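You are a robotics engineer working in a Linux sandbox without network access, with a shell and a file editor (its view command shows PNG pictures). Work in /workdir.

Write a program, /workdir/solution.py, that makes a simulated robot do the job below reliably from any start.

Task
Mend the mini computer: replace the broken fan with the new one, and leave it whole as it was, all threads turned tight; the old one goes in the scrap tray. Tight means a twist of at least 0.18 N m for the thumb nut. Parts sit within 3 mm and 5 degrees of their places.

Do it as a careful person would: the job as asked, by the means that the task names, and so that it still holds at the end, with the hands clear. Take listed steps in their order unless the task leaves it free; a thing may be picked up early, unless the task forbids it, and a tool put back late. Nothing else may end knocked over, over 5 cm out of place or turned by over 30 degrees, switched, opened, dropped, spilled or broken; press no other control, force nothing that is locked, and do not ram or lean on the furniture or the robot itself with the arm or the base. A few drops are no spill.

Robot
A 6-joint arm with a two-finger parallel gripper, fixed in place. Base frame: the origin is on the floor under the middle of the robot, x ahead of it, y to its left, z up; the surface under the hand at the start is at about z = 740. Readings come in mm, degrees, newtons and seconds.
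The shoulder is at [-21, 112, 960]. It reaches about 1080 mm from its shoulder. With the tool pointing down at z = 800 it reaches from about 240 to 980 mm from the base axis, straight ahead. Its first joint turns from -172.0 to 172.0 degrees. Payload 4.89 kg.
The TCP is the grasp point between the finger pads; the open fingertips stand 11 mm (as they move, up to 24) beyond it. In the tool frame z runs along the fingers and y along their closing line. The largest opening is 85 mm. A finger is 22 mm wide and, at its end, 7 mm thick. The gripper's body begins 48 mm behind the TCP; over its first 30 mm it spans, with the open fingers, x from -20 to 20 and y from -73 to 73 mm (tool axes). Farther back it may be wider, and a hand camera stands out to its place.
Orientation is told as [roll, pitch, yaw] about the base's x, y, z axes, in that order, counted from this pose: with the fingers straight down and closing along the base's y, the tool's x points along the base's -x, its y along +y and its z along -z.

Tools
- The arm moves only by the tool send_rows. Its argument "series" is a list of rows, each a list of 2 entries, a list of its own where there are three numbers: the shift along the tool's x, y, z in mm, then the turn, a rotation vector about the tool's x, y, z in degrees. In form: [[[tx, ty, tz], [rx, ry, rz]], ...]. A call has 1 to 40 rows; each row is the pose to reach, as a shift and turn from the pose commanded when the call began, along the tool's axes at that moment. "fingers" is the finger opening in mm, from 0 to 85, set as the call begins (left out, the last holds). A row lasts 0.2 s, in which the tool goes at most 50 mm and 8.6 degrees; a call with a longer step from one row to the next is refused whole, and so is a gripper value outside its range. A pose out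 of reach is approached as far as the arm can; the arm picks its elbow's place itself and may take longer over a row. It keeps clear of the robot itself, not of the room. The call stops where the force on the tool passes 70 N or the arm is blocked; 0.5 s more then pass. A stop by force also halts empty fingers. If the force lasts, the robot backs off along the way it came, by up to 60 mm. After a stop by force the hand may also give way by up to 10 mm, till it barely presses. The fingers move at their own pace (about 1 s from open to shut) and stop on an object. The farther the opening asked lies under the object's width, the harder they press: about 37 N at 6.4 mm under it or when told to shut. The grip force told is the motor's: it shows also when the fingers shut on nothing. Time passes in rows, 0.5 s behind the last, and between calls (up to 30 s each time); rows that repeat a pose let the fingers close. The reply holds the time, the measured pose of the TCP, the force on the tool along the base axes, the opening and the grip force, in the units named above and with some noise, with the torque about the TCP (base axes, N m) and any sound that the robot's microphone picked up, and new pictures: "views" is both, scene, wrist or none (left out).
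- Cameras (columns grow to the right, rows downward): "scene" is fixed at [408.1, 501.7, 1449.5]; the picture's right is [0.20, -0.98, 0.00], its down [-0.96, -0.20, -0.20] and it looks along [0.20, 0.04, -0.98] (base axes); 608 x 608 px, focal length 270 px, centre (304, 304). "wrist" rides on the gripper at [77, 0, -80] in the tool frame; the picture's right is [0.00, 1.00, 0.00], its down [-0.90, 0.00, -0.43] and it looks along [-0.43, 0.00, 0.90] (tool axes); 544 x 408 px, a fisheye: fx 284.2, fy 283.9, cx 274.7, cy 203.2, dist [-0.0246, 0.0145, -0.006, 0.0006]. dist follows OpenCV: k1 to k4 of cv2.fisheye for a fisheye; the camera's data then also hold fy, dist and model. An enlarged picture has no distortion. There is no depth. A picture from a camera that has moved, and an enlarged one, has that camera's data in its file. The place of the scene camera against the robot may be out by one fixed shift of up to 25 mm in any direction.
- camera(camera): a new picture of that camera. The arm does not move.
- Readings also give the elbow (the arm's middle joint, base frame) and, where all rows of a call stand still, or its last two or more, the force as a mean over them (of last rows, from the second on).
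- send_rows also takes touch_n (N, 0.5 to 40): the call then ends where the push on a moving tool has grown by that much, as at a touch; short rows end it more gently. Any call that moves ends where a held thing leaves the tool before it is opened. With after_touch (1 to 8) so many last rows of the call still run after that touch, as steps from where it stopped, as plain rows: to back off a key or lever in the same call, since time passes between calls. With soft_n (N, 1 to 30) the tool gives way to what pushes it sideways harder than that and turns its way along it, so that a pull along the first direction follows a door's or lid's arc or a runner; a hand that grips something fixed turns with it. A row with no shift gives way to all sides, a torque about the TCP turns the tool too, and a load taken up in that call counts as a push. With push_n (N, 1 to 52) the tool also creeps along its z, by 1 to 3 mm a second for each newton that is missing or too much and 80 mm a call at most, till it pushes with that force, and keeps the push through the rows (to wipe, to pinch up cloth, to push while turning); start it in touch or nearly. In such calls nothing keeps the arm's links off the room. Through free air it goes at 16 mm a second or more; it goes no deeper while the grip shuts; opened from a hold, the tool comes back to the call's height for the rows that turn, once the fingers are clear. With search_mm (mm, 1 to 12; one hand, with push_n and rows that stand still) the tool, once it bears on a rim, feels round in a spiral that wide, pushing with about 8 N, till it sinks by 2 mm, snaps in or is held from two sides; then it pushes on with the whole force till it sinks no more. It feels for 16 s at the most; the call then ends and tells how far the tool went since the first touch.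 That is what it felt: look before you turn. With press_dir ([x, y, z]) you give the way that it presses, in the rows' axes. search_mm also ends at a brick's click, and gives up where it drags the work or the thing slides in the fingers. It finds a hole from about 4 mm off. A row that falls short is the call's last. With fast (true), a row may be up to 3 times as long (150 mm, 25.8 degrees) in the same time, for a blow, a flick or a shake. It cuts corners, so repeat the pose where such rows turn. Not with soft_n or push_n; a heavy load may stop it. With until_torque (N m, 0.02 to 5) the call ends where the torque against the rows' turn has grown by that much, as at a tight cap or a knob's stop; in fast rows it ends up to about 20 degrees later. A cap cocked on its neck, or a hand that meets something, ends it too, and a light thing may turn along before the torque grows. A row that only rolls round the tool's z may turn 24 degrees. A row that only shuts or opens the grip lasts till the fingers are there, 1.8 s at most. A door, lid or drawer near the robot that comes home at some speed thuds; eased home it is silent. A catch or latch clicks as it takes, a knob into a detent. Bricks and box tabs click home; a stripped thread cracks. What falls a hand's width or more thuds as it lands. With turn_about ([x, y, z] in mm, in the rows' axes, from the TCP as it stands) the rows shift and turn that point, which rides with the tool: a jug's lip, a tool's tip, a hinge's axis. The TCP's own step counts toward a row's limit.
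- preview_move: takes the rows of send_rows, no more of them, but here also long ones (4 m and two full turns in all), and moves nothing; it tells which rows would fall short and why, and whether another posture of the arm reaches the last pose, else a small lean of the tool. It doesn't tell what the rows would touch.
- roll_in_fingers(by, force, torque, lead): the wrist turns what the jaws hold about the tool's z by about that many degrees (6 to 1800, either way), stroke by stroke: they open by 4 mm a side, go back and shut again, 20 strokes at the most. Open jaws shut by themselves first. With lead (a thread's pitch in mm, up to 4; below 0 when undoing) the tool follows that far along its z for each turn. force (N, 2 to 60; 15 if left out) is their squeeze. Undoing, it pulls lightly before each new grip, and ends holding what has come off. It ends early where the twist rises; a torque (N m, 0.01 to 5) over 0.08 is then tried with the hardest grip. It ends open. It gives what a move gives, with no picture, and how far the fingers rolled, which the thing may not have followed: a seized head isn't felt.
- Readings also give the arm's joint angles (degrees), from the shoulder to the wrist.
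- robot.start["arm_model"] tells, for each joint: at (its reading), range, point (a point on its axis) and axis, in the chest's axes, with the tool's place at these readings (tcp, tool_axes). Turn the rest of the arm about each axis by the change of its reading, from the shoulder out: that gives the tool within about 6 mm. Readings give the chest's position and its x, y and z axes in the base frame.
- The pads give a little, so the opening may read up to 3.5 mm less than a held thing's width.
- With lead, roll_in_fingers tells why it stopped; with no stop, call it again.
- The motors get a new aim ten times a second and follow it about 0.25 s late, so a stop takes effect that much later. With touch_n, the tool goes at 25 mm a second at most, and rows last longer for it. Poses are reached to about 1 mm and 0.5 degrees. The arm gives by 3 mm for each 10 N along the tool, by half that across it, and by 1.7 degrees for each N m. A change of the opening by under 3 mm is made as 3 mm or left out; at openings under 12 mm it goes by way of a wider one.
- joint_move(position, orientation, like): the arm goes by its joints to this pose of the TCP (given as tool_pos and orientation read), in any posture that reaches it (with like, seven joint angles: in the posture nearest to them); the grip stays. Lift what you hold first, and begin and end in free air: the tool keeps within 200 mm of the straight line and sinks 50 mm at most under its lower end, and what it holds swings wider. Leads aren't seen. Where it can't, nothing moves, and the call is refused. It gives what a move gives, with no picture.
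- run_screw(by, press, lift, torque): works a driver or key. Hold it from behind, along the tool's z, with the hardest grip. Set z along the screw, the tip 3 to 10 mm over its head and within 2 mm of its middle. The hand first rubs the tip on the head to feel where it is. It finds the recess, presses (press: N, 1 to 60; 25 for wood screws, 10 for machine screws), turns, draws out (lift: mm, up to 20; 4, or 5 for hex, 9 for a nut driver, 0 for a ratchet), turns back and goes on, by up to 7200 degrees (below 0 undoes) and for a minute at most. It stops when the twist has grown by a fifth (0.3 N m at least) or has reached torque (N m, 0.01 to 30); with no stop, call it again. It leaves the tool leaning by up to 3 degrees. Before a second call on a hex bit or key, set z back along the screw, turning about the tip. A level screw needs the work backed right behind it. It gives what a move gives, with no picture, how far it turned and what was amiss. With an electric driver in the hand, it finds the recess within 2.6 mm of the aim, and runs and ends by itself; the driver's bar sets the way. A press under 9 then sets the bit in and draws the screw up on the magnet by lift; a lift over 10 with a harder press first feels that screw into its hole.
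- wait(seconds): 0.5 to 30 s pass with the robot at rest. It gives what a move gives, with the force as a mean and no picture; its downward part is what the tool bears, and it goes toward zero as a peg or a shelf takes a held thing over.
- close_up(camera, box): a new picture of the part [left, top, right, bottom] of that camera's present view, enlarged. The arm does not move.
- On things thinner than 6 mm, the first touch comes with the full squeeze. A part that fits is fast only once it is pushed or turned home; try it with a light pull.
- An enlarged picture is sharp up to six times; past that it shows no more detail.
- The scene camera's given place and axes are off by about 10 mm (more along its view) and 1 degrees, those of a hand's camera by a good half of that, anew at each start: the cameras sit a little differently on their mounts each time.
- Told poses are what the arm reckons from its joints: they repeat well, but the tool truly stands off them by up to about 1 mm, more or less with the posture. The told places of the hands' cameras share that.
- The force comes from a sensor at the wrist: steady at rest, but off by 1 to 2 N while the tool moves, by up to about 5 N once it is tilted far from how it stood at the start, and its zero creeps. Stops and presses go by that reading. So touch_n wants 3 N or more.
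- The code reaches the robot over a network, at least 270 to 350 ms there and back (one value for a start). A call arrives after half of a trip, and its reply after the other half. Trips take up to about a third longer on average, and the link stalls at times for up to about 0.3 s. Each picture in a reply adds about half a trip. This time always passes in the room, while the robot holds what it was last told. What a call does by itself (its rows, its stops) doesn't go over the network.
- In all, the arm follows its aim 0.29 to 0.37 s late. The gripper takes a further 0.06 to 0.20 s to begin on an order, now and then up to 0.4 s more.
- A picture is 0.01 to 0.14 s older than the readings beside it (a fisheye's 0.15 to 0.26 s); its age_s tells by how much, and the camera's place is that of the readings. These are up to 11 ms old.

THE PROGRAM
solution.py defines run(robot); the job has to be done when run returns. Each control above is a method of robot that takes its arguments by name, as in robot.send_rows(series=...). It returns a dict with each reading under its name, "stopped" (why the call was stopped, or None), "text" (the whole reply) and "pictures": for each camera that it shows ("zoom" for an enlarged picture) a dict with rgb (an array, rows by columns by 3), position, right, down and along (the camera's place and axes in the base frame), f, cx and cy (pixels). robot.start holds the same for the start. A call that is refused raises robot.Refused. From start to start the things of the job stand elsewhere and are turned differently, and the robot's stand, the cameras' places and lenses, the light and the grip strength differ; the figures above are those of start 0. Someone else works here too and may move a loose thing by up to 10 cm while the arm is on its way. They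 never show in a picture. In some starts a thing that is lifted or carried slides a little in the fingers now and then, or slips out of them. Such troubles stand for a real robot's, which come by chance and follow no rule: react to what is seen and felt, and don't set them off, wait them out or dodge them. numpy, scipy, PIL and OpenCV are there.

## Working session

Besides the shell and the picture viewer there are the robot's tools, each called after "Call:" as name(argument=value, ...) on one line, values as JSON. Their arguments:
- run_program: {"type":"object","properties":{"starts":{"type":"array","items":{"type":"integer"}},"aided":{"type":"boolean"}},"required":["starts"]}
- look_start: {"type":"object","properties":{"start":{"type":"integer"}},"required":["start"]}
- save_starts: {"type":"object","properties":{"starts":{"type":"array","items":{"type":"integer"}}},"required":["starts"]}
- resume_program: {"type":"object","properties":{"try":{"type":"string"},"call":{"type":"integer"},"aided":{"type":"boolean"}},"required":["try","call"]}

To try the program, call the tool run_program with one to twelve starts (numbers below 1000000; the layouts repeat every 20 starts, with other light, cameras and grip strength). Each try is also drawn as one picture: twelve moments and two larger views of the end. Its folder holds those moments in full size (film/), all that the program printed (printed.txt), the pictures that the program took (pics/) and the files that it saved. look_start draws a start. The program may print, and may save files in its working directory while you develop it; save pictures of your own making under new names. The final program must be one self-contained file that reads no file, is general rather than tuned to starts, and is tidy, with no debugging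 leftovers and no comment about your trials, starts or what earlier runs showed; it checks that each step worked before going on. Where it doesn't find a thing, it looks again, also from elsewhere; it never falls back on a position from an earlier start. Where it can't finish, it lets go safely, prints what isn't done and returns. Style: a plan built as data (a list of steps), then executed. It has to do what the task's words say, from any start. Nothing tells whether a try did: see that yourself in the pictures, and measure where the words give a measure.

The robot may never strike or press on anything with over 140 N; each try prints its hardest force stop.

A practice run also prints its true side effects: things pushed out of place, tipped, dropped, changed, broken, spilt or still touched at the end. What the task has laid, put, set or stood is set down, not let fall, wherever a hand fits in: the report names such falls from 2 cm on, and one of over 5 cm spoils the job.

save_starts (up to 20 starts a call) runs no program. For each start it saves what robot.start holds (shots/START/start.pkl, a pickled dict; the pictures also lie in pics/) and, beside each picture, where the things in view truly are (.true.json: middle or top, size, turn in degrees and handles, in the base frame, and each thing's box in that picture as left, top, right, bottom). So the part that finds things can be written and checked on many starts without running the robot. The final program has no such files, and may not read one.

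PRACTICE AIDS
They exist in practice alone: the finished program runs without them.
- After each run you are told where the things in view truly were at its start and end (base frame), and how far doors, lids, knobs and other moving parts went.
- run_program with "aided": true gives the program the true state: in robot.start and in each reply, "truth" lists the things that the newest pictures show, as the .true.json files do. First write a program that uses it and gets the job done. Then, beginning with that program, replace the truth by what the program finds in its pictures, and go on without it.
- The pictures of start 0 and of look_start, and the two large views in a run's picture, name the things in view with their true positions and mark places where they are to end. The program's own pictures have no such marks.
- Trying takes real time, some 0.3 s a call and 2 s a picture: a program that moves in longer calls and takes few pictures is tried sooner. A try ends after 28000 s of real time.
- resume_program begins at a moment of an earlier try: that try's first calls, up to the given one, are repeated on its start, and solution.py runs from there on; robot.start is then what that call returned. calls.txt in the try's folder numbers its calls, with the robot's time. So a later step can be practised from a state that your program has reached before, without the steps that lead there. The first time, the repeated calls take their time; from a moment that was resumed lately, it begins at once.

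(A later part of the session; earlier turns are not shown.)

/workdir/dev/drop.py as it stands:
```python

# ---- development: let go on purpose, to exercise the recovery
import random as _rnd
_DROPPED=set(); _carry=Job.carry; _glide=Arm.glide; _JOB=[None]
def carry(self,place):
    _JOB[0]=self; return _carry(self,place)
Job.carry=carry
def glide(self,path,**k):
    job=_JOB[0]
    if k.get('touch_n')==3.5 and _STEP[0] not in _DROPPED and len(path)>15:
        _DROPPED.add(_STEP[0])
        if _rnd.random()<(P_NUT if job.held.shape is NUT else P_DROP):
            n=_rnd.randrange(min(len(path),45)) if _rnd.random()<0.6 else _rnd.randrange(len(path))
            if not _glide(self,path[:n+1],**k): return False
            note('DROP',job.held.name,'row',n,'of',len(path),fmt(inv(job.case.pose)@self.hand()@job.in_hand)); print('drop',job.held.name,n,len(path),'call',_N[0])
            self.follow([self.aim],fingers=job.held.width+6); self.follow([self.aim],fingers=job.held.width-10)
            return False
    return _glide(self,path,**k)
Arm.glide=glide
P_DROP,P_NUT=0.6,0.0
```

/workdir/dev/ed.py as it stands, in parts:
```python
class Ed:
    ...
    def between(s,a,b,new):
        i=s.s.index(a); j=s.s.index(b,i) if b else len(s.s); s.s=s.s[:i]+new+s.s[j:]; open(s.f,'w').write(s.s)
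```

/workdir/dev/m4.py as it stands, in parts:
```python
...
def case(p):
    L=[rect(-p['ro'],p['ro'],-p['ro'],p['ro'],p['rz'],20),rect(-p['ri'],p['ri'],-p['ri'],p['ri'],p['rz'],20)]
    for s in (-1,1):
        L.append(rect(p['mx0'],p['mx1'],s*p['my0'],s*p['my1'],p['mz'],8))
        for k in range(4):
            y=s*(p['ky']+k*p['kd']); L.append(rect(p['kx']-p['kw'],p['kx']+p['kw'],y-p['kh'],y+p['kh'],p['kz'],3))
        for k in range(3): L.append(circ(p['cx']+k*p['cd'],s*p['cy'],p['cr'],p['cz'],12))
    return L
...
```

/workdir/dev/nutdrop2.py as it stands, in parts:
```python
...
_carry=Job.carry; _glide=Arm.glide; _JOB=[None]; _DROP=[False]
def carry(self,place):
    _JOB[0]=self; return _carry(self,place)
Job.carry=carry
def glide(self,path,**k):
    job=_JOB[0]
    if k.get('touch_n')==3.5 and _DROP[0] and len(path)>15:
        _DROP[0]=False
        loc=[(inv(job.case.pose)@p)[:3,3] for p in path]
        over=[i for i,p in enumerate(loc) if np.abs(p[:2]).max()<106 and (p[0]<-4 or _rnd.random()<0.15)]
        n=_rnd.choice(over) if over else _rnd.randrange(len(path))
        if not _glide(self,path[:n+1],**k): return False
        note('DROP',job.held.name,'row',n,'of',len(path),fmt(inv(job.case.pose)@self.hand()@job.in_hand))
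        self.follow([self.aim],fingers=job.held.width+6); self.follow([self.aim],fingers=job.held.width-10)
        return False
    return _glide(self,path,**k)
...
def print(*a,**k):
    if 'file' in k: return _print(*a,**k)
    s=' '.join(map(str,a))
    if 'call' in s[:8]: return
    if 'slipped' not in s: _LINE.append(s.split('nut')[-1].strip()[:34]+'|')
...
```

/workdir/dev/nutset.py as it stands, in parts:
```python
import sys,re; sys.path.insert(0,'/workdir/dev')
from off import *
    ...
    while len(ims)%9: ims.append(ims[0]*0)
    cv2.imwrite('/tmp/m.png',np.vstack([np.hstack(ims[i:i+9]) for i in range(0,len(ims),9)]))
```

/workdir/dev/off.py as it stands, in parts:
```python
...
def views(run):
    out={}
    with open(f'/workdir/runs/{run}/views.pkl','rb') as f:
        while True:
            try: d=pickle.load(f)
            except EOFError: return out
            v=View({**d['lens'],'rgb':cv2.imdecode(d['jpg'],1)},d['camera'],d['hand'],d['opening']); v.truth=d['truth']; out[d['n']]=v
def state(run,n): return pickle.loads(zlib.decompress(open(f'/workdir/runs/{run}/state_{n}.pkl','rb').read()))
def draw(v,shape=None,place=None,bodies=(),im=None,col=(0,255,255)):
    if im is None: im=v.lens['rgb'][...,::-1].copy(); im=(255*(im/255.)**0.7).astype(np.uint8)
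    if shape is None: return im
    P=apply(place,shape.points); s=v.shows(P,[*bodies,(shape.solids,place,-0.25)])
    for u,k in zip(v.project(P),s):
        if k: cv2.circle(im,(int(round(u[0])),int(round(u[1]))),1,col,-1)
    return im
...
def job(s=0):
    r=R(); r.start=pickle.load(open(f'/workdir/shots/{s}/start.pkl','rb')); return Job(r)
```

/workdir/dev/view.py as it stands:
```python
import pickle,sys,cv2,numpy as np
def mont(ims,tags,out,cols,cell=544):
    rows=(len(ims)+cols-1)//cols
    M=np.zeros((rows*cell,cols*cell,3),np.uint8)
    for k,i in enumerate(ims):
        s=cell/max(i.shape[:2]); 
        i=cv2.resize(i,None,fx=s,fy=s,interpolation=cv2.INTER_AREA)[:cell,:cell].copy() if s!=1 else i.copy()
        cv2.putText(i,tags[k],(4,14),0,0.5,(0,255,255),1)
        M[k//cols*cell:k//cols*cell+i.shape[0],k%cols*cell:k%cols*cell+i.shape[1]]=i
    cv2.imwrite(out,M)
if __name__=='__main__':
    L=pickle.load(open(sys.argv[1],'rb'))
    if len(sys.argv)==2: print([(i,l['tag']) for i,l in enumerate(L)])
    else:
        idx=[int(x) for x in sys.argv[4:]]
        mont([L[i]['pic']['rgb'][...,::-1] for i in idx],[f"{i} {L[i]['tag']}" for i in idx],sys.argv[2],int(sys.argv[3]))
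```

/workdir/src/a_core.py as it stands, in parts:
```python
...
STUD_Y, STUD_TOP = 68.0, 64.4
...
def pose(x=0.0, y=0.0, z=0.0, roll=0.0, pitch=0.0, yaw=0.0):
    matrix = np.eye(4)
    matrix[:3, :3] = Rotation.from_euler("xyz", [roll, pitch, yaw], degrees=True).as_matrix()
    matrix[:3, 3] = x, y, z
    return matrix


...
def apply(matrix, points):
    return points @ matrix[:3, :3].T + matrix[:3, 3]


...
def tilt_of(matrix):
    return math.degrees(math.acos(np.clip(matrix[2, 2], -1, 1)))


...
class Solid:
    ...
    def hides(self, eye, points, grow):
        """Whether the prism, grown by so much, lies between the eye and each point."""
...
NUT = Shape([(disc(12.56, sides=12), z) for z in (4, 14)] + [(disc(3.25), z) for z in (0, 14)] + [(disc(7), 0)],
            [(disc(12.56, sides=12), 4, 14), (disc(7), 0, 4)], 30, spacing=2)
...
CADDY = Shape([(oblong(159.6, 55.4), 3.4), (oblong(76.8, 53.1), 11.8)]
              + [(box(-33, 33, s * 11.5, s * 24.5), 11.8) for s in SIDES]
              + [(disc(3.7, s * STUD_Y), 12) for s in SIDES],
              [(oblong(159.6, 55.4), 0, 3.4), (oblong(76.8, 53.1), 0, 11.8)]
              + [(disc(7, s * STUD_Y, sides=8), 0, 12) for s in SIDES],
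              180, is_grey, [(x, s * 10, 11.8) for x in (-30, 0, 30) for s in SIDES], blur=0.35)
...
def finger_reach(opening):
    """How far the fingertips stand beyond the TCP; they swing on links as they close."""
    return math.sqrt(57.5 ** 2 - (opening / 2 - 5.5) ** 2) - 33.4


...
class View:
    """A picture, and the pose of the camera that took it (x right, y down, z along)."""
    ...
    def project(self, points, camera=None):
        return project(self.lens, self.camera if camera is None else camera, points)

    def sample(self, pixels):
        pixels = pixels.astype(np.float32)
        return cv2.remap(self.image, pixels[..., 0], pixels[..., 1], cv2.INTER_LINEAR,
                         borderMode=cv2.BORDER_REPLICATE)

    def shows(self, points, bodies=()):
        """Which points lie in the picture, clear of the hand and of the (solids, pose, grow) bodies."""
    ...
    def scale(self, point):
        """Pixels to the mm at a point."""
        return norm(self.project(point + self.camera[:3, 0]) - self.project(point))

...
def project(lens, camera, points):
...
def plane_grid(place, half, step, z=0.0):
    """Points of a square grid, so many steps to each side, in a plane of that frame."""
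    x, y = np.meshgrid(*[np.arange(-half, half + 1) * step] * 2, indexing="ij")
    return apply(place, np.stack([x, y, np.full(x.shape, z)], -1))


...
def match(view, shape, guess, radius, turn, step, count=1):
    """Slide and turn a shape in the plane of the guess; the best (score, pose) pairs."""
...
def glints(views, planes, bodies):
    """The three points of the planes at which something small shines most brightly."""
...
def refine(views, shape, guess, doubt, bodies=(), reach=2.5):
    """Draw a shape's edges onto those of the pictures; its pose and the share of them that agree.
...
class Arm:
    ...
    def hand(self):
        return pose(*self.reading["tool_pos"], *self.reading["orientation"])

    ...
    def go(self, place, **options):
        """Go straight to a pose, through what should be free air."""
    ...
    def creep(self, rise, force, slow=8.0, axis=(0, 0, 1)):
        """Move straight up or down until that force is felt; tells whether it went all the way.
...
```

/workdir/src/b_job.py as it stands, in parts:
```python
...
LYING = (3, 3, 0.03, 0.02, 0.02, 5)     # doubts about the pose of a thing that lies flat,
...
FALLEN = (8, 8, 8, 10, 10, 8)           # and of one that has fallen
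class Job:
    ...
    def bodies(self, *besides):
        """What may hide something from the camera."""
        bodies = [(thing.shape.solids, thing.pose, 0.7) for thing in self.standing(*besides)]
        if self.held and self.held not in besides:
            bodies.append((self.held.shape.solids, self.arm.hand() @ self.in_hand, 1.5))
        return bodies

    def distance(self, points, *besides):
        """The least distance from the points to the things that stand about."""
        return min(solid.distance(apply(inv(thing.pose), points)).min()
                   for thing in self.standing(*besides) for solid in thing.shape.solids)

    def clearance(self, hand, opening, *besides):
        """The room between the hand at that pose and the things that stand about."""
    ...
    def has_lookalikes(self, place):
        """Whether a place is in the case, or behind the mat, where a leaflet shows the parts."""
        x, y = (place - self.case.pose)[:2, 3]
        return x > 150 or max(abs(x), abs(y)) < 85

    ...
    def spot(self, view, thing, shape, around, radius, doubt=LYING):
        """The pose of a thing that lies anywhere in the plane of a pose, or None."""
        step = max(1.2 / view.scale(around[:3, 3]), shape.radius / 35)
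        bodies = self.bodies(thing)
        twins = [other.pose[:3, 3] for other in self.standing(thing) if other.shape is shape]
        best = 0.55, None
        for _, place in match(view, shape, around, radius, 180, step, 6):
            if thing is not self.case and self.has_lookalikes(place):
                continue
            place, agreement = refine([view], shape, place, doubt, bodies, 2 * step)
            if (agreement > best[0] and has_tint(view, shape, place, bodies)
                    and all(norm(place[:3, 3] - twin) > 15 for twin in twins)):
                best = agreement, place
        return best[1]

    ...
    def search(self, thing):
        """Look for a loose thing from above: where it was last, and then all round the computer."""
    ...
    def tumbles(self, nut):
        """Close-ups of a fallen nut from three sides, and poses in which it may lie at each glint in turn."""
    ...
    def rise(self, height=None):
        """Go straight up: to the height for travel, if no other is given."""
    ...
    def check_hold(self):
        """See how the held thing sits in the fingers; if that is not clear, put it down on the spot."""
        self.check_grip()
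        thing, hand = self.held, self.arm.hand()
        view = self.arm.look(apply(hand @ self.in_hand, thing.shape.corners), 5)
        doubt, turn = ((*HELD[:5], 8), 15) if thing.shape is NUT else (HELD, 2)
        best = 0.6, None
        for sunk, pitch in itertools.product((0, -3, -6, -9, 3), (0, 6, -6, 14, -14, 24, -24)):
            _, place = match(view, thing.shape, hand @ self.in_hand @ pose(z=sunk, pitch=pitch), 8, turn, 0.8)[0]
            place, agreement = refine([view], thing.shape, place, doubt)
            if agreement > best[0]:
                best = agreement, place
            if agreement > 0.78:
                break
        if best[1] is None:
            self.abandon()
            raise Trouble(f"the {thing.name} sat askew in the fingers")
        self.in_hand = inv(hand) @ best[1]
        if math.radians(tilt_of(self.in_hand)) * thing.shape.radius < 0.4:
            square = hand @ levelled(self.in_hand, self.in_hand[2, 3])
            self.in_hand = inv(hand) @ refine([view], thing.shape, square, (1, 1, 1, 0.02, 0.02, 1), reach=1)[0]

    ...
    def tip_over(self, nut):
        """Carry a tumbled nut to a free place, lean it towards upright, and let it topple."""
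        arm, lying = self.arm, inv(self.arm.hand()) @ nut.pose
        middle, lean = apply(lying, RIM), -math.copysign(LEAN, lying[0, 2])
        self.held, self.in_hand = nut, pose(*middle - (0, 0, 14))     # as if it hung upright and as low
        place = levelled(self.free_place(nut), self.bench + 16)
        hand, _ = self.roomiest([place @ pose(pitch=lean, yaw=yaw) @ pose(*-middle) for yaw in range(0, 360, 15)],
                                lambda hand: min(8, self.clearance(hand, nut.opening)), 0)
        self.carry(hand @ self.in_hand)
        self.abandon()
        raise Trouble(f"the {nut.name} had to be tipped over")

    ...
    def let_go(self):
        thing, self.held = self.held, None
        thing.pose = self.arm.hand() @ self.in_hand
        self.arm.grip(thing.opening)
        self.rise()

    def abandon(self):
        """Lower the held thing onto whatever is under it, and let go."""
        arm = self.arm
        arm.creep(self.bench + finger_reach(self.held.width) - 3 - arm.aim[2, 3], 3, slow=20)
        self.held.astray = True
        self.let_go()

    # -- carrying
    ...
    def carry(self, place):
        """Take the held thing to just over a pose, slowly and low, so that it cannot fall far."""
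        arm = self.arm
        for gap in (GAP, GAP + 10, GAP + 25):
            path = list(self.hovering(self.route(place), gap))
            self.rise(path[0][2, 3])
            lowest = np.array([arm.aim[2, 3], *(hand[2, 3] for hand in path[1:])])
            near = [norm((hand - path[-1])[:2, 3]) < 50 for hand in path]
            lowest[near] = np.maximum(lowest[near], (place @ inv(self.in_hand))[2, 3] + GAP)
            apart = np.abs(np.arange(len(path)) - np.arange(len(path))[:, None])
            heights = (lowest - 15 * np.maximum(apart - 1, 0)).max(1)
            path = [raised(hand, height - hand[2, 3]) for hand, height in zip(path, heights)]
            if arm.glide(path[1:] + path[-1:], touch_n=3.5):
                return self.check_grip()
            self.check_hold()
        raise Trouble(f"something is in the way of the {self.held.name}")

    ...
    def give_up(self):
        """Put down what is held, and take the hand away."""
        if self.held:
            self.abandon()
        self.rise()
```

```bash
cd /workdir && cat > dev/nutset2.py <<'EOF'
import sys,re; sys.path.insert(0,'/workdir/dev')
from off import *
def samples(prefix='025',only=None):
    for run in sorted(glob.glob(f'/workdir/runs/{prefix}_start*')):
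        run=run.split('/')[-1]; k=int(run.split('start')[1])
        if only and k not in [a for a,b in only]: continue
        V=views(run); keys=sorted(V)
        for n in sorted(int(re.search(r'state_(\d+)',f)[1]) for f in glob.glob(f'/workdir/runs/{run}/state_*.pkl')):
            d=state(run,n); after=[x for x in keys if x>n][:6]
            if len(after)<6 or ['dist' in V[x].lens for x in after]!=[True,False]*3 or after[-1]-n>14: continue
            if only and (k,after[-1]) not in only: continue
            j=job(); j.bench=d['bench']
            for x,(x.pose,x.seated,x.turns,x.astray) in zip(j.things,d['things']): pass
            q=[V[x] for x in after]; c=(q[0].hand@pose(x=50))[:2,3]
            th=min(j.nuts,key=lambda t:norm(t.pose[:2,3]-c)); other=next(t for t in j.nuts if t is not th)
            ts=[t for v in q for t in v.truth or [] if t['name']=='thumb nut' and 'centre' in t and norm(np.array(t['centre'])-apply(other.pose,np.array([0,0,7])))>8]
            yield run,after[-1],j,th,q[1::2],ts[0] if ts else None
EOF
cat > /tmp/t14.py <<'EOF'
import sys; sys.path.insert(0,'/workdir/dev')
from nutset2 import *
ims=[]
for run,n,j,th,vs,t in samples(only=[(3,487),(7,620),(7,179),(7,178),(7,177),(7,176),(7,175),(7,174),(7,173),(7,172),(1,491),(1,492),(1,493),(1,494),(1,495),(1,496),(1,497),(1,498),(1,499),(1,500),(1,501),(1,502),(1,503),(1,504),(1,505),(1,506)]):
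    x,y,z=th.pose[:3,3]
    G=list(glints(vs,[pose(x,y,l) for l in np.arange(j.bench+12,max(z,j.bench+8)+16,4)],j.bodies(th)))
    print(run,n,np.round(th.pose[:3,3]),t and (t['centre'],t['tilt']),np.round(G).tolist())
    for v in vs:
        im=draw(v)
        for k,g in enumerate(G): cv2.putText(im,str(k),tuple(map(int,v.project(g))),0,1,(0,0,255),2)
        ims.append(cv2.resize(im,(420,420)))
cv2.imwrite('/tmp/m.png',np.vstack([np.hstack(ims[i:i+3]) for i in range(0,len(ims),3)]))
EOF
python3 /tmp/t14.py
```

```text
025_start1 499 [662. 317. 776.] ([663.0, 320.0, 760.0], 36) [[716.0, 319.0, 784.0], [664.0, 317.0, 756.0], [716.0, 293.0, 784.0]]
025_start3 487 [716. 370. 813.] ([716.0, 370.0, 791.0], 45) [[714.0, 318.0, 793.0], [712.0, 372.0, 785.0], [754.0, 328.0, 793.0]]
025_start7 176 [634. 182. 812.] ([592.0, 180.0, 756.0], 38) [[618.0, 180.0, 784.0], [618.0, 222.0, 792.0], [656.0, 222.0, 792.0]]
025_start7 620 [638. 318. 813.] ([638.0, 318.0, 809.0], 0) [[618.0, 264.0, 792.0], [660.0, 322.0, 784.0], [616.0, 306.0, 784.0]]
```

View /tmp/m.png

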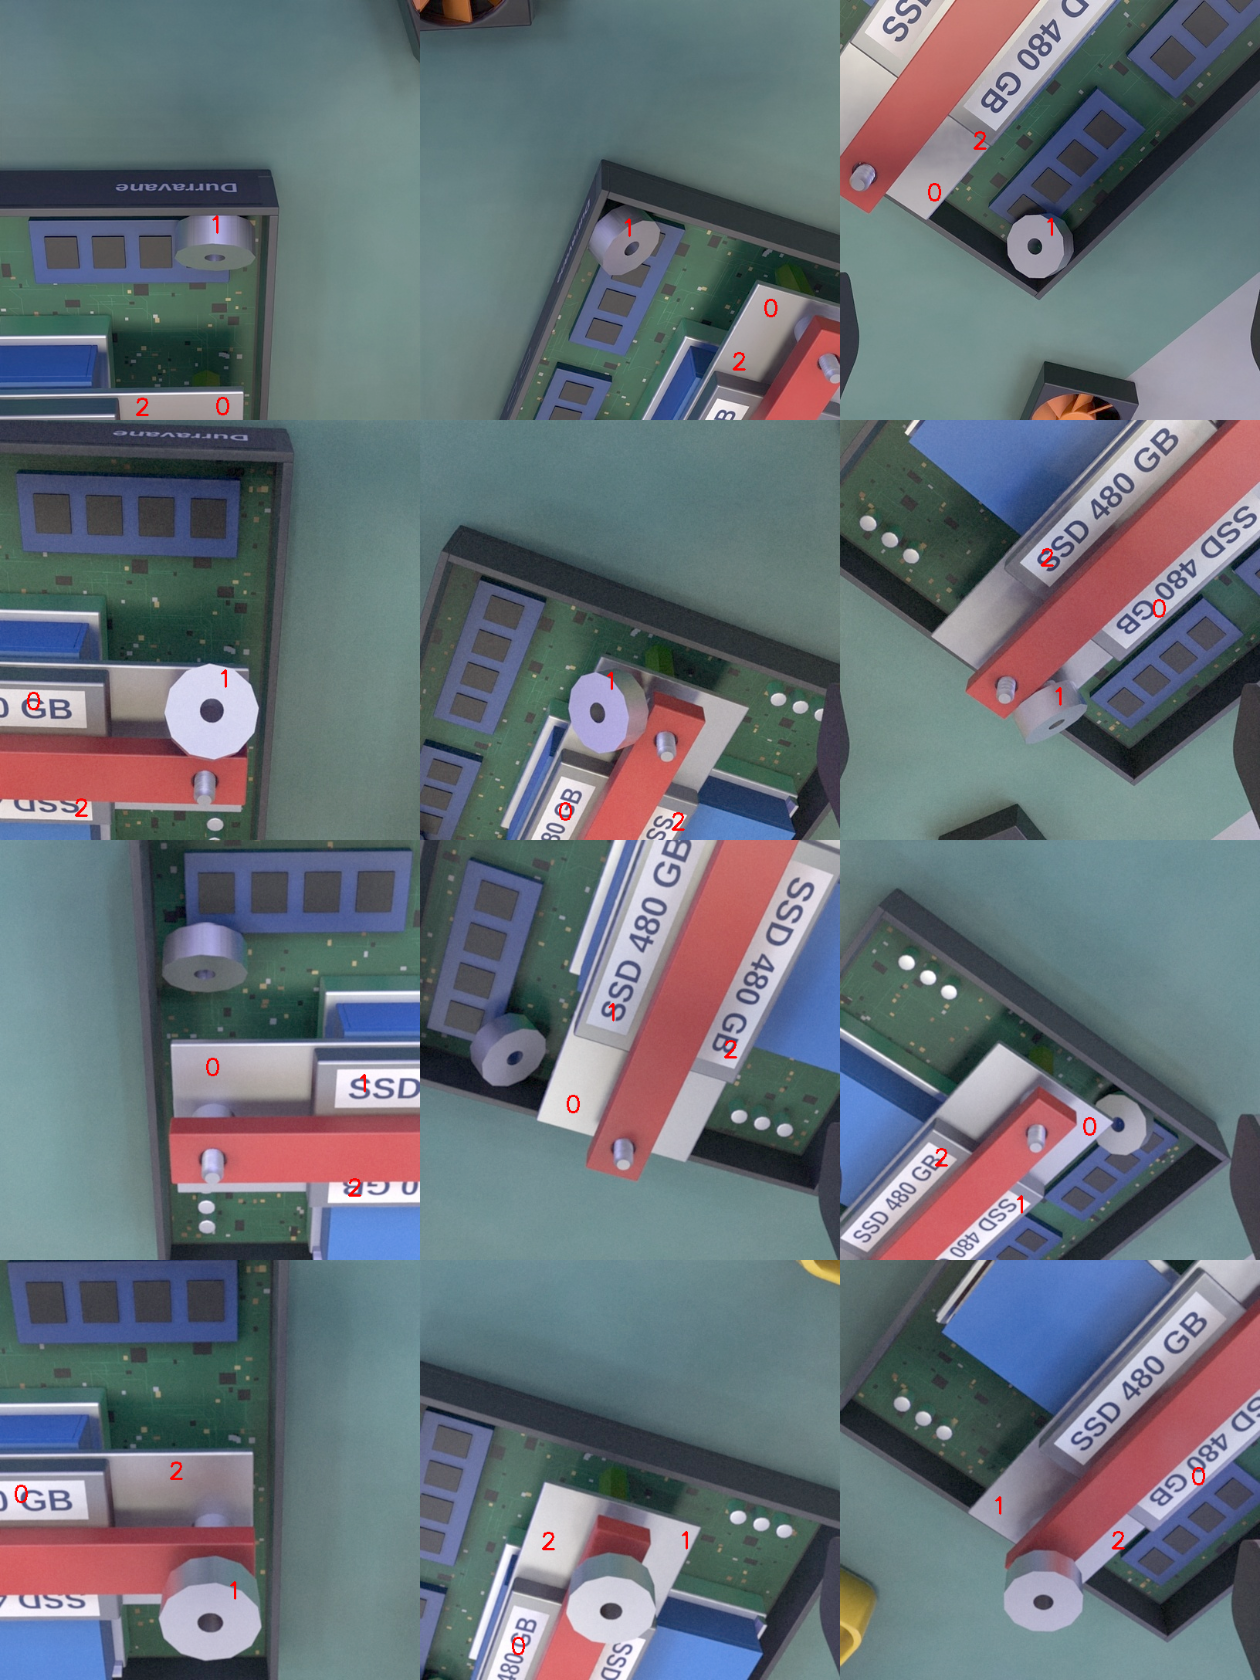

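```bash
cd /workdir && cat > /tmp/mk.py <<'EOF'
import sys; sys.path.insert(0,'/workdir/dev')
import nutset, nutset2
from off import *
out=[]; seen=set()
def add(run,n,j,th,vs,t):
    if t is None: return
    key=(run,tuple(np.round(np.array(t['centre'])/12)),t['tilt']//30)
    if key in seen: return
    seen.add(key)
    out.append(dict(run=run,n=n,bench=j.bench,things=[(x.pose,x.seated,x.turns,x.astray) for x in j.things],i=j.things.index(th),t=t,
       vs=[({k:v for k,v in w.lens.items() if k!='rgb'},cv2.imencode('.jpg',w.lens['rgb'],[1,97])[1],w.camera,w.hand,w.opening) for w in vs]))
for run,n,j,th,q,t in nutset.samples(): add(run,n,j,th,[q[1],q[5],q[7]],t)
for a in nutset2.samples(): add(*a)
pickle.dump(out,open('/workdir/dev/nuts.pkl','wb')); print(len(out))
EOF
python3 /tmp/mk.py
cat > dev/nuts.py <<'EOF'
import sys; sys.path.insert(0,'/workdir/dev')
from off import *
from multiprocessing import Pool
cv2.setNumThreads(1)
D=pickle.load(open('/workdir/dev/nuts.pkl','rb'))
def load(i):
    d=D[i]; j=job(); j.bench=d['bench']
    for x,(x.pose,x.seated,x.turns,x.astray) in zip(j.things,d['things']): pass
    return j,j.things[d['i']],[View({**l,'rgb':cv2.imdecode(im,1)},c,h,o) for l,im,c,h,o in d['vs']],d['t']
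EOF
cat > /tmp/t15.py <<'EOF'
import sys; sys.path.insert(0,'/workdir/dev')
from nuts import *
def one(i):
    j,th,vs,t=load(i); x,y,z=th.pose[:3,3]; c=np.array(t['centre']); bodies=j.bodies(th)
    if np.abs(c[:2]-(x,y)).max()>62: return None
    grids=np.array([plane_grid(pose(x,y,l),35,2.0) for l in np.arange(j.bench+12,max(z,j.bench+8)+16,4)]); P=grids.reshape(-1,3)
    dist=np.min([s.distance(apply(inv(p),P)) for ss,p,_ in bodies for s in ss],0).reshape(grids.shape[:3])
    R=[];S=[];B=[]
    for v in vs:
        w=np.array([v.sample(v.project(g)).min(2) for g in grids])
        R.append(np.array([cv2.GaussianBlur(a,(0,0),2.2)-cv2.GaussianBlur(a,(0,0),7) for a in w]))
        S.append(v.shows(P,bodies).reshape(w.shape))
        eye=v.camera[:3,3]; far=eye+(P-eye)*3; inv_=inv(j.caddy.pose)
        B.append(np.any([s.hides(apply(inv_,eye),apply(inv_,far),1) for s in CADDY.solids[:2]],0).reshape(w.shape))
    R,S,B=map(np.array,(R,S,B)); res=[]
    for shine in ((R*S).sum(0),(R*S).sum(0)*(dist>4),(R*S).sum(0)*(dist>7),(R*S*~B).sum(0),(R*S*(1-.7*B)).sum(0)*(dist>4),np.where(S,R,1e3).min(0)*(S.sum(0)>1)*(dist>4)):
        shine=shine.copy(); rank=9
        for k in range(8):
            g=P[shine.argmax()]; shine[norm(grids-g,axis=3)<25]=-np.inf; d=c-g
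            if np.abs(d[:2]).max()<10.5 and -19.5<d[2]<2: rank=k; break
        res.append(rank)
    return i,np.round(apply(inv(j.case.pose),c)).tolist(),t['tilt'],res
A=[a for a in Pool(2).map(one,range(len(D))) if a]
for a in A:
    if min(a[3])>1 or a[3][0]>2 or a[3][4]>2: print(a)
M=np.array([a[3] for a in A]); print(len(A),[(M<k).sum(0).tolist() for k in (1,3,5,8)])
EOF
OMP_NUM_THREADS=1 OPENBLAS_NUM_THREADS=1 timeout 500 python3 /tmp/t15.py
```

```text
162
(5, [0.0, -67.0, 69.0], 0, [3, 2, 2, 0, 0, 4])
(6, [-19.0, -71.0, 19.0], 146, [9, 9, 9, 9, 9, 9])
(20, [-21.0, 67.0, 50.0], 41, [1, 0, 0, 6, 9, 9])
(25, [0.0, -68.0, 69.0], 0, [4, 2, 2, 0, 0, 4])
(31, [0.0, -68.0, 69.0], 0, [3, 2, 2, 0, 0, 5])
(34, [0.0, 68.0, 69.0], 0, [4, 2, 0, 1, 0, 3])
(51, [-74.0, 66.0, 20.0], 21, [9, 9, 9, 9, 9, 0])
(59, [-115.0, 49.0, 13.0], 141, [9, 9, 9, 9, 9, 0])
(70, [-76.0, 72.0, 20.0], 36, [9, 9, 9, 9, 9, 1])
(72, [-74.0, -75.0, 17.0], 1, [9, 0, 0, 9, 0, 6])
(76, [-75.0, 70.0, 20.0], 24, [9, 9, 9, 9, 9, 0])
(103, [-19.0, 68.0, 50.0], 45, [9, 9, 9, 9, 0, 9])
(134, [-75.0, 71.0, 20.0], 24, [9, 9, 9, 9, 9, 0])
(137, [-46.0, -70.0, 16.0], 38, [4, 4, 4, 0, 0, 7])
(140, [-73.0, 68.0, 20.0], 28, [9, 9, 9, 9, 9, 0])
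(141, [-73.0, 70.0, 19.0], 22, [9, 9, 9, 9, 9, 9])
(142, [1.0, 68.0, 69.0], 0, [3, 2, 0, 1, 0, 4])
162 [[128, 136, 139, 145, 150, 120], [146, 152, 152, 151, 153, 140], [152, 153, 153, 151, 153, 151], [152, 153, 153, 152, 153, 155]]
```

```bash
cd /workdir && cat > /tmp/t15.py <<'EOF'
import sys; sys.path.insert(0,'/workdir/dev')
from nuts import *
def one(i):
    j,th,vs,t=load(i); x,y,z=th.pose[:3,3]; c=np.array(t['centre']); bodies=j.bodies(th)
    grids=np.array([plane_grid(pose(x,y,l),35,2.0) for l in np.arange(j.bench+12,max(z,j.bench+8)+16,4)]); P=grids.reshape(-1,3)
    dist=np.min([s.distance(apply(inv(p),P)) for ss,p,_ in bodies for s in ss],0).reshape(grids.shape[:3])
    R=[];S=[]
    for v in vs:
        w=np.array([v.sample(v.project(g)).min(2) for g in grids])
        R.append(np.array([cv2.GaussianBlur(a,(0,0),2.2)-cv2.GaussianBlur(a,(0,0),7) for a in w]))
        S.append(v.shows(P,bodies).reshape(w.shape))
    R,S=map(np.array,(R,S)); res=[]; off=None
    Q=np.sqrt(np.maximum(R*S,0))
    for shine,mask in (((R*S).sum(0)*(dist>7),25),((R*S).sum(0)*(dist>7),15),(Q.sum(0)*(dist>7),25),(Q.sum(0)*(dist>7),15),(Q.sum(0)*(dist>5),15),(Q.sum(0)*(dist>9),15)):
        shine=shine.copy(); rank=9
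        for k in range(8):
            g=P[shine.argmax()]; shine[norm(grids-g,axis=3)<mask]=-np.inf; d=c-g
            if off is None and norm(d)<25: off=np.round(d).tolist()
            if np.abs(d[:2]).max()<10.5 and -19.5<d[2]<2: rank=k; break
        res.append(rank)
    return i,np.round(apply(inv(j.case.pose),c)).tolist(),t['tilt'],res,off
A=[a for a in Pool(2).map(one,range(len(D))) if a]
for a in A:
    if max(a[3])>2: print(a)
M=np.array([a[3] for a in A]); print(len(A),[(M<k).sum(0).tolist() for k in (1,3,5,8)])
O=np.array([a[4] for a in A if a[4]]); print(np.percentile(O,[0,2,10,50,90,98,100],axis=0).T)
EOF
OMP_NUM_THREADS=1 OPENBLAS_NUM_THREADS=1 timeout 500 python3 /tmp/t15.py
```

```text
(6, [-19.0, -71.0, 19.0], 146, [9, 9, 9, 9, 9, 4], [7.0, 1.0, 3.0])
(51, [-74.0, 66.0, 20.0], 21, [9, 1, 9, 1, 1, 0], [-5.0, -2.0, 4.0])
(59, [-115.0, 49.0, 13.0], 141, [9, 1, 9, 1, 1, 1], [13.0, 4.0, 1.0])
(70, [-76.0, 72.0, 20.0], 36, [9, 2, 9, 1, 1, 0], [-1.0, 3.0, 4.0])
(76, [-75.0, 70.0, 20.0], 24, [9, 1, 9, 1, 1, 0], [-5.0, 1.0, 4.0])
(103, [-19.0, 68.0, 50.0], 45, [9, 2, 9, 2, 2, 0], [6.0, -4.0, 2.0])
(134, [-75.0, 71.0, 20.0], 24, [9, 1, 9, 1, 1, 0], [-6.0, 1.0, 4.0])
(137, [-46.0, -70.0, 16.0], 38, [4, 5, 4, 5, 5, 0], [4.0, -0.0, -4.0])
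(140, [-73.0, 68.0, 20.0], 28, [9, 1, 0, 0, 0, 0], [-4.0, 1.0, 4.0])
(141, [-73.0, 70.0, 19.0], 22, [9, 1, 9, 1, 1, 0], [-6.0, -2.0, 3.0])
162 [[139, 139, 140, 140, 139, 152], [152, 160, 153, 160, 160, 161], [153, 160, 154, 160, 160, 162], [153, 161, 154, 161, 161, 162]]
[[ -7.    -6.78  -6.     1.     6.     7.    13.  ]
 [ -8.    -7.    -5.     0.     3.     6.    16.  ]
 [-15.   -15.   -11.    -7.    -3.     4.     4.  ]]
```

```bash
cd /workdir && python3 - <<'EOF'
import sys; sys.path.insert(0,'dev')
from ed import Ed
e=Ed('a_core.py')
e.between("def glints(","def match_tumbled",'''def glints(views, grids, bodies):
    """The points of a stack of grids, clear of the bodies, at which something small shines most brightly."""
    points, shine = grids.reshape(-1, 3), 0
    for view in views:
        whites = [view.sample(view.project(grid)).min(2) for grid in grids]
        spots = [cv2.GaussianBlur(white, (0, 0), 2.2) - cv2.GaussianBlur(white, (0, 0), 7) for white in whites]
        shine += np.sqrt(np.maximum(spots, 0)).ravel() * view.shows(points, bodies)
    shine *= distance(points, bodies) > 9
    for _ in range(5):
        point = points[shine.argmax()]
        shine[norm(points - point, axis=1) < 15] = -1
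        yield point


''')
e("np.mgrid[-9:10:1.5, -9:10:1.5, -18:1:2]","np.mgrid[-9:10:1.5, -9:10:1.5, -18:3:2]")
e('''class Shape:
''','''def distance(points, bodies):
    """How far each point is from the nearest of the (solids, pose, grow) bodies."""
    return np.min([solid.distance(apply(inv(place), points)) for solids, place, _ in bodies for solid in solids], 0)


class Shape:
''')
e=Ed('b_job.py')
e.between("    def distance(self","    def clearance","")
e("""self.distance(tips, *besides),
                   *(solid""","""distance(tips, self.bodies(*besides)).min(),
                   *(solid""")
e("""        planes = [pose(x, y, level) for level in np.arange(self.bench + 12, max(z, self.bench + 8) + 16, 4)]
        for glint in glints(views, planes, self.bodies(nut)):
""","""        levels = np.arange(self.bench + 12, max(z, self.bench + 8) + 16, 4)
        grids = np.array([plane_grid(pose(x, y, level), 35, 2.0) for level in levels])
        for glint in glints(views, grids, self.bodies(nut)):
""")
e("""        middle = points.mean(0)

        def room_after(shift):
            upper = points[points[:, 2] > middle[2]]
            if min(self.distance(upper + share * shift, thing) for share in (0.4, 1)) < -0.7:
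""","""        middle, upper = points.mean(0), points[points[:, 2] > points[:, 2].min() + 3]

        def room_after(shift):
            if distance(np.r_[upper + shift / 2, upper + shift], self.bodies(thing)).min() < -0.7:
""")
e("min(8, self.clearance(hand, nut.opening))","min(8, self.clearance(hand, nut.opening, nut))")
e('''        """The hand's poses on the held thing's way, which leaves and enters the case lengthwise at its front."""
        arm, frame = self.arm, self.case.pose
        start, end = ((inv(frame) @ there)[:2, 3] for there in (arm.aim @ self.in_hand, place))
''','''        """The hand's poses on the held thing's way, which leads lengthwise to and from a lane before the case.

        A nut leaves and nears its stud from the side, where it cannot fall in among the other parts.
        """
        arm, frame = self.arm, self.case.pose
        start, end = ((inv(frame) @ there)[:2, 3] for there in (arm.aim @ self.in_hand, place))
        if self.held.shape is NUT and norm(end - start) >= 40:
            start, end = (np.array([0, np.sign(point[1]) * 125]) if norm(np.abs(point) - (0, STUD_Y)) < 30 else point
                          for point in (start, end))
''')
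EOF
grep -n "def route" -A24 src/b_job.py
cat > /tmp/t16.py <<'EOF'
import sys; sys.path.insert(0,'/workdir/dev')
from nuts import *
def one(i):
    j,th,vs,t=load(i); c=np.array(t['centre']); q=list(vs); bodies=j.bodies(th)
    j.overlook=lambda *a:None; j.arm.look=lambda *a:q.pop(0); R=[]
    for k,(views,guesses) in enumerate(j.tumbles(th)):
        for p in guesses:
            for r in (4,2): p,ag=refine(vs,NUT,p,FALLEN,bodies,r)
            R.append((round(float(ag),2),k,round(math.dist(apply(p,np.array([0,0,7])),c),1),round(tilt_of(p)),round(float(distance(apply(p,NUT.points),bodies).min()),1)))
        if max(R)[0]>0.7 and i%8: break
    good=[r for r in R if r[2]<3 and abs(r[3]-t['tilt'])<10]; bad=[r for r in R if r not in good]
    return i,np.round(apply(inv(j.case.pose),c)).tolist(),t['tilt'],max(good,default=(0,)),max(bad,default=(0,))
A=[]
for a in Pool(2).imap(one,range(len(D))):
    A.append(a)
    if a[3][0]<0.7 or a[4][0]>0.56: print(*a,flush=True)
print(len(A),sum(a[3][0]>max(.56,a[4][0]) for a in A),np.percentile([a[3][-1] for a in A],[0,5,50]))
EOF
OMP_NUM_THREADS=1 OPENBLAS_NUM_THREADS=1 python3 /tmp/t16.py > /tmp/t16.out 2>&1; cat /tmp/t16.out
```

```text
447:    def route(self, place):
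448-        """The hand's poses on the held thing's way, which leads lengthwise to and from a lane before the case.
449-
450-        A nut leaves and nears its stud from the side, where it cannot fall in among the other parts.
451-        """
452-        arm, frame = self.arm, self.case.pose
453-        start, end = ((inv(frame) @ there)[:2, 3] for there in (arm.aim @ self.in_hand, place))
454-        if self.held.shape is NUT and norm(end - start) >= 40:
455-            start, end = (np.array([0, np.sign(point[1]) * 125]) if norm(np.abs(point) - (0, STUD_Y)) < 30 else point
456-                          for point in (start, end))
457-        lane = min(lane_for(self.held), start[0], end[0])
458-        corners = [] if norm(end - start) < 40 else [start, end]
459-        if corners and abs(end[1] - start[1]) > 30:
460-            corners[1:1] = (lane, start[1]), (lane, end[1])
461-        stops = [arm.aim, *(frame @ pose(x, y, yaw=yaw_of(self.in_hand)) @ inv(self.in_hand) for x, y in corners),
462-                 place @ inv(self.in_hand)]
463-        hands = [arm.aim]
464-        for first, second in zip(stops, stops[1:]):
465-            change = arm.way(first, second)
466-            rows = math.ceil(max(norm(change[:2]) / 5, norm(change[3:]) / min(8, 300 / self.held.shape.radius)))
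467-            hands += [pose(*numbers(first) + change * (row + 1) / rows) for row in range(rows)]
468-        return [hands[0], *map(arm.within_reach, hands[1:])]
469-
470-    def carry(self, place):
471-        """Take the held thing to just over a pose, slowly and low, so that it cannot fall far."""
Still running in the background as job /tmp/bash_jobs.1000/e168fa691d0d (pid 6374).
```

```bash
cat /tmp/t16.out
```

```text
1 [0.0, 68.0, 69.0] 0 (0.93, 0, 0.4, 0, -0.3) (0.57, 0, 4.4, 180, 2.1)
5 [0.0, -67.0, 69.0] 0 (1.0, 1, 0.9, 0, -0.3) (0.57, 1, 4.1, 180, 1.7)
6 [-19.0, -71.0, 19.0] 146 (0.9, 4, 1.8, 146, -1.8) (0.69, 4, 4.7, 34, -1.9)
9 [-53.0, -67.0, 17.0] 180 (0.62, 3, 0.5, 179, 3.3) (0.49, 3, 3.7, 1, -0.7)
16 [0.0, -69.0, 69.0] 0 (1.0, 3, 0.9, 0, -0.4) (0.57, 3, 4.7, 180, 1.9)
30 [-55.0, 30.0, 17.0] 180 (0.81, 0, 0.4, 180, 3.4) (0.57, 0, 3.7, 1, -0.5)
40 [-115.0, -26.0, 7.0] 0 (0.97, 4, 0.3, 1, 12.1) (0.87, 2, 43.6, 89, -4.9)
41 [-119.0, -82.0, 11.0] 51 (0,) (0.79, 0, 23.3, 91, -4.9)
44 [-126.0, -68.0, 7.0] 180 (0.88, 0, 0.7, 180, 22.7) (0.66, 0, 4.5, 1, 22.7)
47 [-20.0, -62.0, 52.0] 90 (0.94, 0, 0.5, 90, -0.3) (0.62, 0, 3.6, 90, -0.3)
56 [-53.0, 69.0, 17.0] 180 (0.78, 4, 0.8, 180, 3.5) (0.57, 4, 3.4, 0, -0.5)
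57 [-47.0, 53.0, 16.0] 165 (0.91, 0, 0.7, 165, -0.8) (0.68, 0, 3.7, 15, -3.3)
58 [-123.0, 52.0, 7.0] 180 (0.9, 0, 0.4, 180, 20.2) (0.74, 0, 3.6, 0, 20.2)
59 [-115.0, 49.0, 13.0] 141 (0,) (0.91, 0, 9.2, 180, 19.4)
60 [-50.0, -74.0, 17.0] 171 (0.93, 0, 0.9, 171, -0.3) (0.67, 0, 4.0, 8, -1.8)
61 [-44.0, -66.0, 16.0] 164 (0.84, 0, 0.6, 164, -1.6) (0.66, 0, 4.5, 16, -3.5)
62 [-41.0, -63.0, 16.0] 165 (0.85, 0, 1.2, 166, -1.3) (0.65, 0, 4.6, 14, -3.4)
64 [-140.0, 54.0, 7.0] 180 (0.8, 3, 1.4, 180, 37.7) (0.6, 3, 4.7, 0, 37.7)
67 [-79.0, 59.0, 22.0] 84 (0.86, 0, 0.9, 84, 0.2) (0.57, 0, 4.3, 96, 2.1)
75 [-75.0, 70.0, 20.0] 35 (0.67, 0, 0.7, 34, 0.2) (0.49, 4, 71.4, 114, -8.0)
81 [-46.0, -51.0, 17.0] 160 (0.86, 0, 1.1, 160, -0.9) (0.66, 0, 4.2, 20, -2.7)
82 [-84.0, -126.0, 7.0] 180 (0.81, 0, 1.1, 180, 22.9) (0.64, 0, 3.6, 1, 22.8)
86 [-44.0, -60.0, 16.0] 163 (0.85, 0, 0.9, 163, -1.1) (0.65, 0, 3.8, 16, -3.3)
87 [-55.0, -46.0, 17.0] 180 (0.58, 3, 1.1, 180, 3.4) (0.42, 2, 3.4, 1, -0.8)
99 [-69.0, 73.0, 21.0] 90 (0.65, 3, 0.8, 90, 1.5) (0.57, 0, 3.5, 90, 1.5)
104 [0.0, -68.0, 69.0] 0 (1.0, 3, 0.5, 0, -0.3) (0.57, 3, 4.5, 180, 1.7)
105 [-53.0, -57.0, 17.0] 180 (0.8, 0, 0.6, 180, 3.1) (0.57, 0, 3.5, 1, -1.0)
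106 [-75.0, -127.0, 7.0] 180 (0.77, 0, 0.3, 179, 23.6) (0.61, 0, 3.8, 1, 23.7)
109 [-127.0, -68.0, 7.0] 180 (0.8, 0, 0.5, 180, 24.4) (0.65, 0, 3.5, 0, 24.4)
112 [-55.0, 67.0, 17.0] 180 (0.85, 2, 1.0, 180, 3.5) (0.62, 2, 3.0, 1, -0.5)
113 [-110.0, -81.0, 7.0] 180 (0.81, 0, 0.5, 180, 7.3) (0.59, 0, 4.1, 0, 7.3)
114 [-119.0, -98.0, 7.0] 180 (0.84, 0, 0.6, 180, 16.7) (0.66, 0, 4.0, 1, 16.7)
124 [-57.0, 72.0, 22.0] 90 (0.91, 0, 0.3, 90, 1.9) (0.6, 0, 4.2, 90, 1.9)
148 [-55.0, -71.0, 17.0] 0 (0.65, 1, 1.0, 1, 3.3) (0.49, 2, 78.6, 57, 4.0)
```

```bash
cd /workdir && cat /tmp/t16.out | tail -3; grep -h "was not where" runs/02[0-3]_start*/printed.txt | grep nut | head; cat > /tmp/t17.py <<'EOF'
import sys,re; sys.path.insert(0,'/workdir/dev')
from off import *
from multiprocessing import Pool
cv2.setNumThreads(1)
def one(run):
    V=views(run); out=[]
    ns=sorted(int(re.search(r'state_(\d+)',f)[1]) for f in glob.glob(f'/workdir/runs/{run}/state_*.pkl'))
    ks=[k for k in sorted(V) if k>30 and 'dist' in V[k].lens and V[k].truth]
    for k in ks[::max(1,len(ks)//14)]:
        v=V[k]; d=state(run,max(n for n in ns if n<k)); j=job(); j.bench=d['bench']
        for x,(x.pose,x.seated,x.turns,x.astray) in zip(j.things,d['things']): pass
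        T=[t for t in v.truth if t['name']=='thumb nut' and 'centre' in t]
        for n in j.nuts:
            if not n.seated: n.pose=None
        around=pose(*(v.hand@pose(x=50))[:2,3],j.bench); bodies=j.bodies(); step=max(1.2/v.scale(around[:3,3]),NUT.radius/35)
        for _,p in match(v,NUT,around,200,180,step,6):
            if j.has_lookalikes(p): continue
            p,ag=refine([v],NUT,p,LYING,bodies,2*step)
            t=min(T,key=lambda t:math.dist(t['centre'][:2],p[:2,3]),default=None); near=t and math.dist(t['centre'][:2],p[:2,3])<8
            out.append(('false' if not near else 'up' if t['tilt']<10 else 'down' if t['tilt']>160 else 'rim',round(float(ag),2),round(math.dist(around[:2,3],p[:2,3]))))
    return out
A=sum(Pool(2).map(one,[f'025_start{i}' for i in range(12)]),[])
for k in ('false','up','down','rim'):
    a=sorted(x[1:] for x in A if x[0]==k); print(k,len(a),a[-12:] if k=='false' else a[:14],a[len(a)//2] if a else '')
EOF
OMP_NUM_THREADS=1 OPENBLAS_NUM_THREADS=1 timeout 550 python3 /tmp/t17.py
```

```text
124 [-57.0, 72.0, 22.0] 90 (0.91, 0, 0.3, 90, 1.9) (0.6, 0, 4.2, 90, 1.9)
148 [-55.0, -71.0, 17.0] 0 (0.65, 1, 1.0, 1, 3.3) (0.49, 2, 78.6, 57, 4.0)
151 [-53.0, 69.0, 17.0] 0 (0.68, 0, 0.5, 1, 3.1) (0.4, 0, 19.7, 61, -3.5)
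  call 275 Trying to screw on the right thumb nut: the right thumb nut was not where it had been.
  call 323 Trying to screw on the right thumb nut: the right thumb nut was not where it had been.
  call 331 Trying to screw on the right thumb nut: the right thumb nut was not where it had been.
  call 339 Trying to screw on the right thumb nut: the right thumb nut was not where it had been.
  call 347 Trying to screw on the right thumb nut: the right thumb nut was not where it had been.
  call 355 Trying to screw on the right thumb nut: the right thumb nut was not where it had been.
  call 359 Trying to screw on the right thumb nut: the right thumb nut was not where it had been.
  call 367 Trying to screw on the right thumb nut: the right thumb nut was not where it had been.
  call 309 Trying to screw on the right thumb nut: the right thumb nut was not where it had been.
false 209 [(0.45, 195), (0.46, 135), (0.46, 180), (0.47, 100), (0.47, 190), (0.47, 199), (0.48, 61), (0.6, 185), (0.61, 158), (0.63, 36), (0.65, 149), (0.72, 10)] (0.0, 181)
up 58 [(0.31, 15), (0.33, 59), (0.33, 141), (0.35, 155), (0.35, 159), (0.35, 191), (0.36, 183), (0.37, 24), (0.37, 24), (0.37, 25), (0.37, 25), (0.37, 201), (0.38, 54), (0.39, 25)] (0.86, 151)
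down 12 [(0.3, 4), (0.33, 8), (0.33, 31), (0.36, 3), (0.38, 3), (0.38, 10), (0.38, 12), (0.65, 1), (0.68, 5), (0.68, 7), (0.69, 6), (0.69, 33)] (0.38, 12)
rim 7 [(0.19, 22), (0.24, 21), (0.24, 23), (0.26, 1), (0.29, 9), (0.41, 1), (0.48, 11)] (0.26, 1)
```

```bash
cd /workdir && tail -1 /tmp/t16.out; python3 - <<'EOF'
s=open('/tmp/t17.py').read()
s=s.replace("round(math.dist(around[:2,3],p[:2,3]))))","round(math.dist(around[:2,3],p[:2,3]))))\n            if not near and ag>0.5: print(run,k,round(ag,2),np.round(p[:2,3]),'dist',round(distance(apply(p,NUT.points),bodies).min(),1),'fan',np.round((p-j.new_fan.pose)[:2,3]),t and (t['centre'],t['tilt']),flush=True)")
s=s.replace("for k in ('false'","for k in ()and('false'")
open('/tmp/t17.py','w').write(s)
EOF
OMP_NUM_THREADS=1 OPENBLAS_NUM_THREADS=1 timeout 550 python3 /tmp/t17.py
```

```text
158 [0.0, -68.0, 69.0] 0 (0.99, 0, 0.2, 0, -0.2) (0.6, 0, 4.1, 180, 2.0)
025_start0 604 0.72 [513. 299.] dist 21.8 fan [ -62. -129.] ([523.0, 299.0, 753.0], 141)
025_start1 649 0.65 [598. 390.] dist -4.0 fan [23. -5.] ([663.0, 320.0, 760.0], 36)
025_start3 681 0.6 [292.  85.] dist 332.4 fan [-357. -404.] ([660.0, 239.0, 757.0], 0)
025_start6 582 0.63 [620. 611.] dist -1.2 fan [ 84. 137.] ([612.0, 374.0, 760.0], 24)
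025_start5 572 0.61 [650. 238.] dist -3.0 fan [ -36. -213.] ([658.0, 240.0, 757.0], 0)
```

```bash
cd /workdir && python3 - <<'EOF'
import sys; sys.path.insert(0,'dev')
from ed import Ed
e=Ed('b_job.py')
e("""        best = 0.55, None
        for _, place in match(view, shape, around""","""        best = 0.67 if shape is NUT else 0.55, None
        for _, place in match(view, shape, around""")
e("""        self.carry(hand @ self.in_hand)
        self.abandon()
        raise""","""        try:
            self.carry(hand @ self.in_hand, 9)      # the force reading drifts as the hand leans
        finally:
            self.abandon()
        raise""")
e('''        """Lower the held thing onto whatever is under it, and let go."""
        arm = self.arm
        arm.creep(self.bench + finger_reach(self.held.width) - 3 - arm.aim[2, 3], 3, slow=20)
        self.held.astray = True
        self.let_go()
''','''        """Lower whatever is held onto whatever is under it, and let go."""
        if self.held:
            self.arm.creep(self.bench + finger_reach(self.held.width) - 3 - self.arm.aim[2, 3], 3, slow=20)
            self.held.astray = True
            self.let_go()
''')
e("""        if self.held:
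            self.abandon()
        self.rise()""","""        self.abandon()
        self.rise()""")
e("def carry(self, place):","def carry(self, place, touch=3.5):")
e("touch_n=3.5)","touch_n=touch)")
e("if self.held.shape is NUT and norm(end - start) >= 40:","if self.held.shape is NUT:")
for f in ('dev/drop.py','dev/nutdrop2.py'):
    s=open(f).read().replace("def carry(self,place):","def carry(self,*a):").replace("_carry(self,place)","_carry(self,*a)"); open(f,'w').write(s)
s=open('dev/nutdrop2.py').read()
s=s.replace("if np.abs(p[:2]).max()<106 and (p[0]<-4 or _rnd.random()<0.15)]","if p[2]>40 and (abs(p[1])>72 or _rnd.random()<0.15)]")
open('dev/nutdrop2.py','w').write(s)
EOF
python3 dev/build.py dev/log.py dev/r5.py dev/nutdrop2.py; awk 'length>120' src/*
```

```text
1578 lines
```

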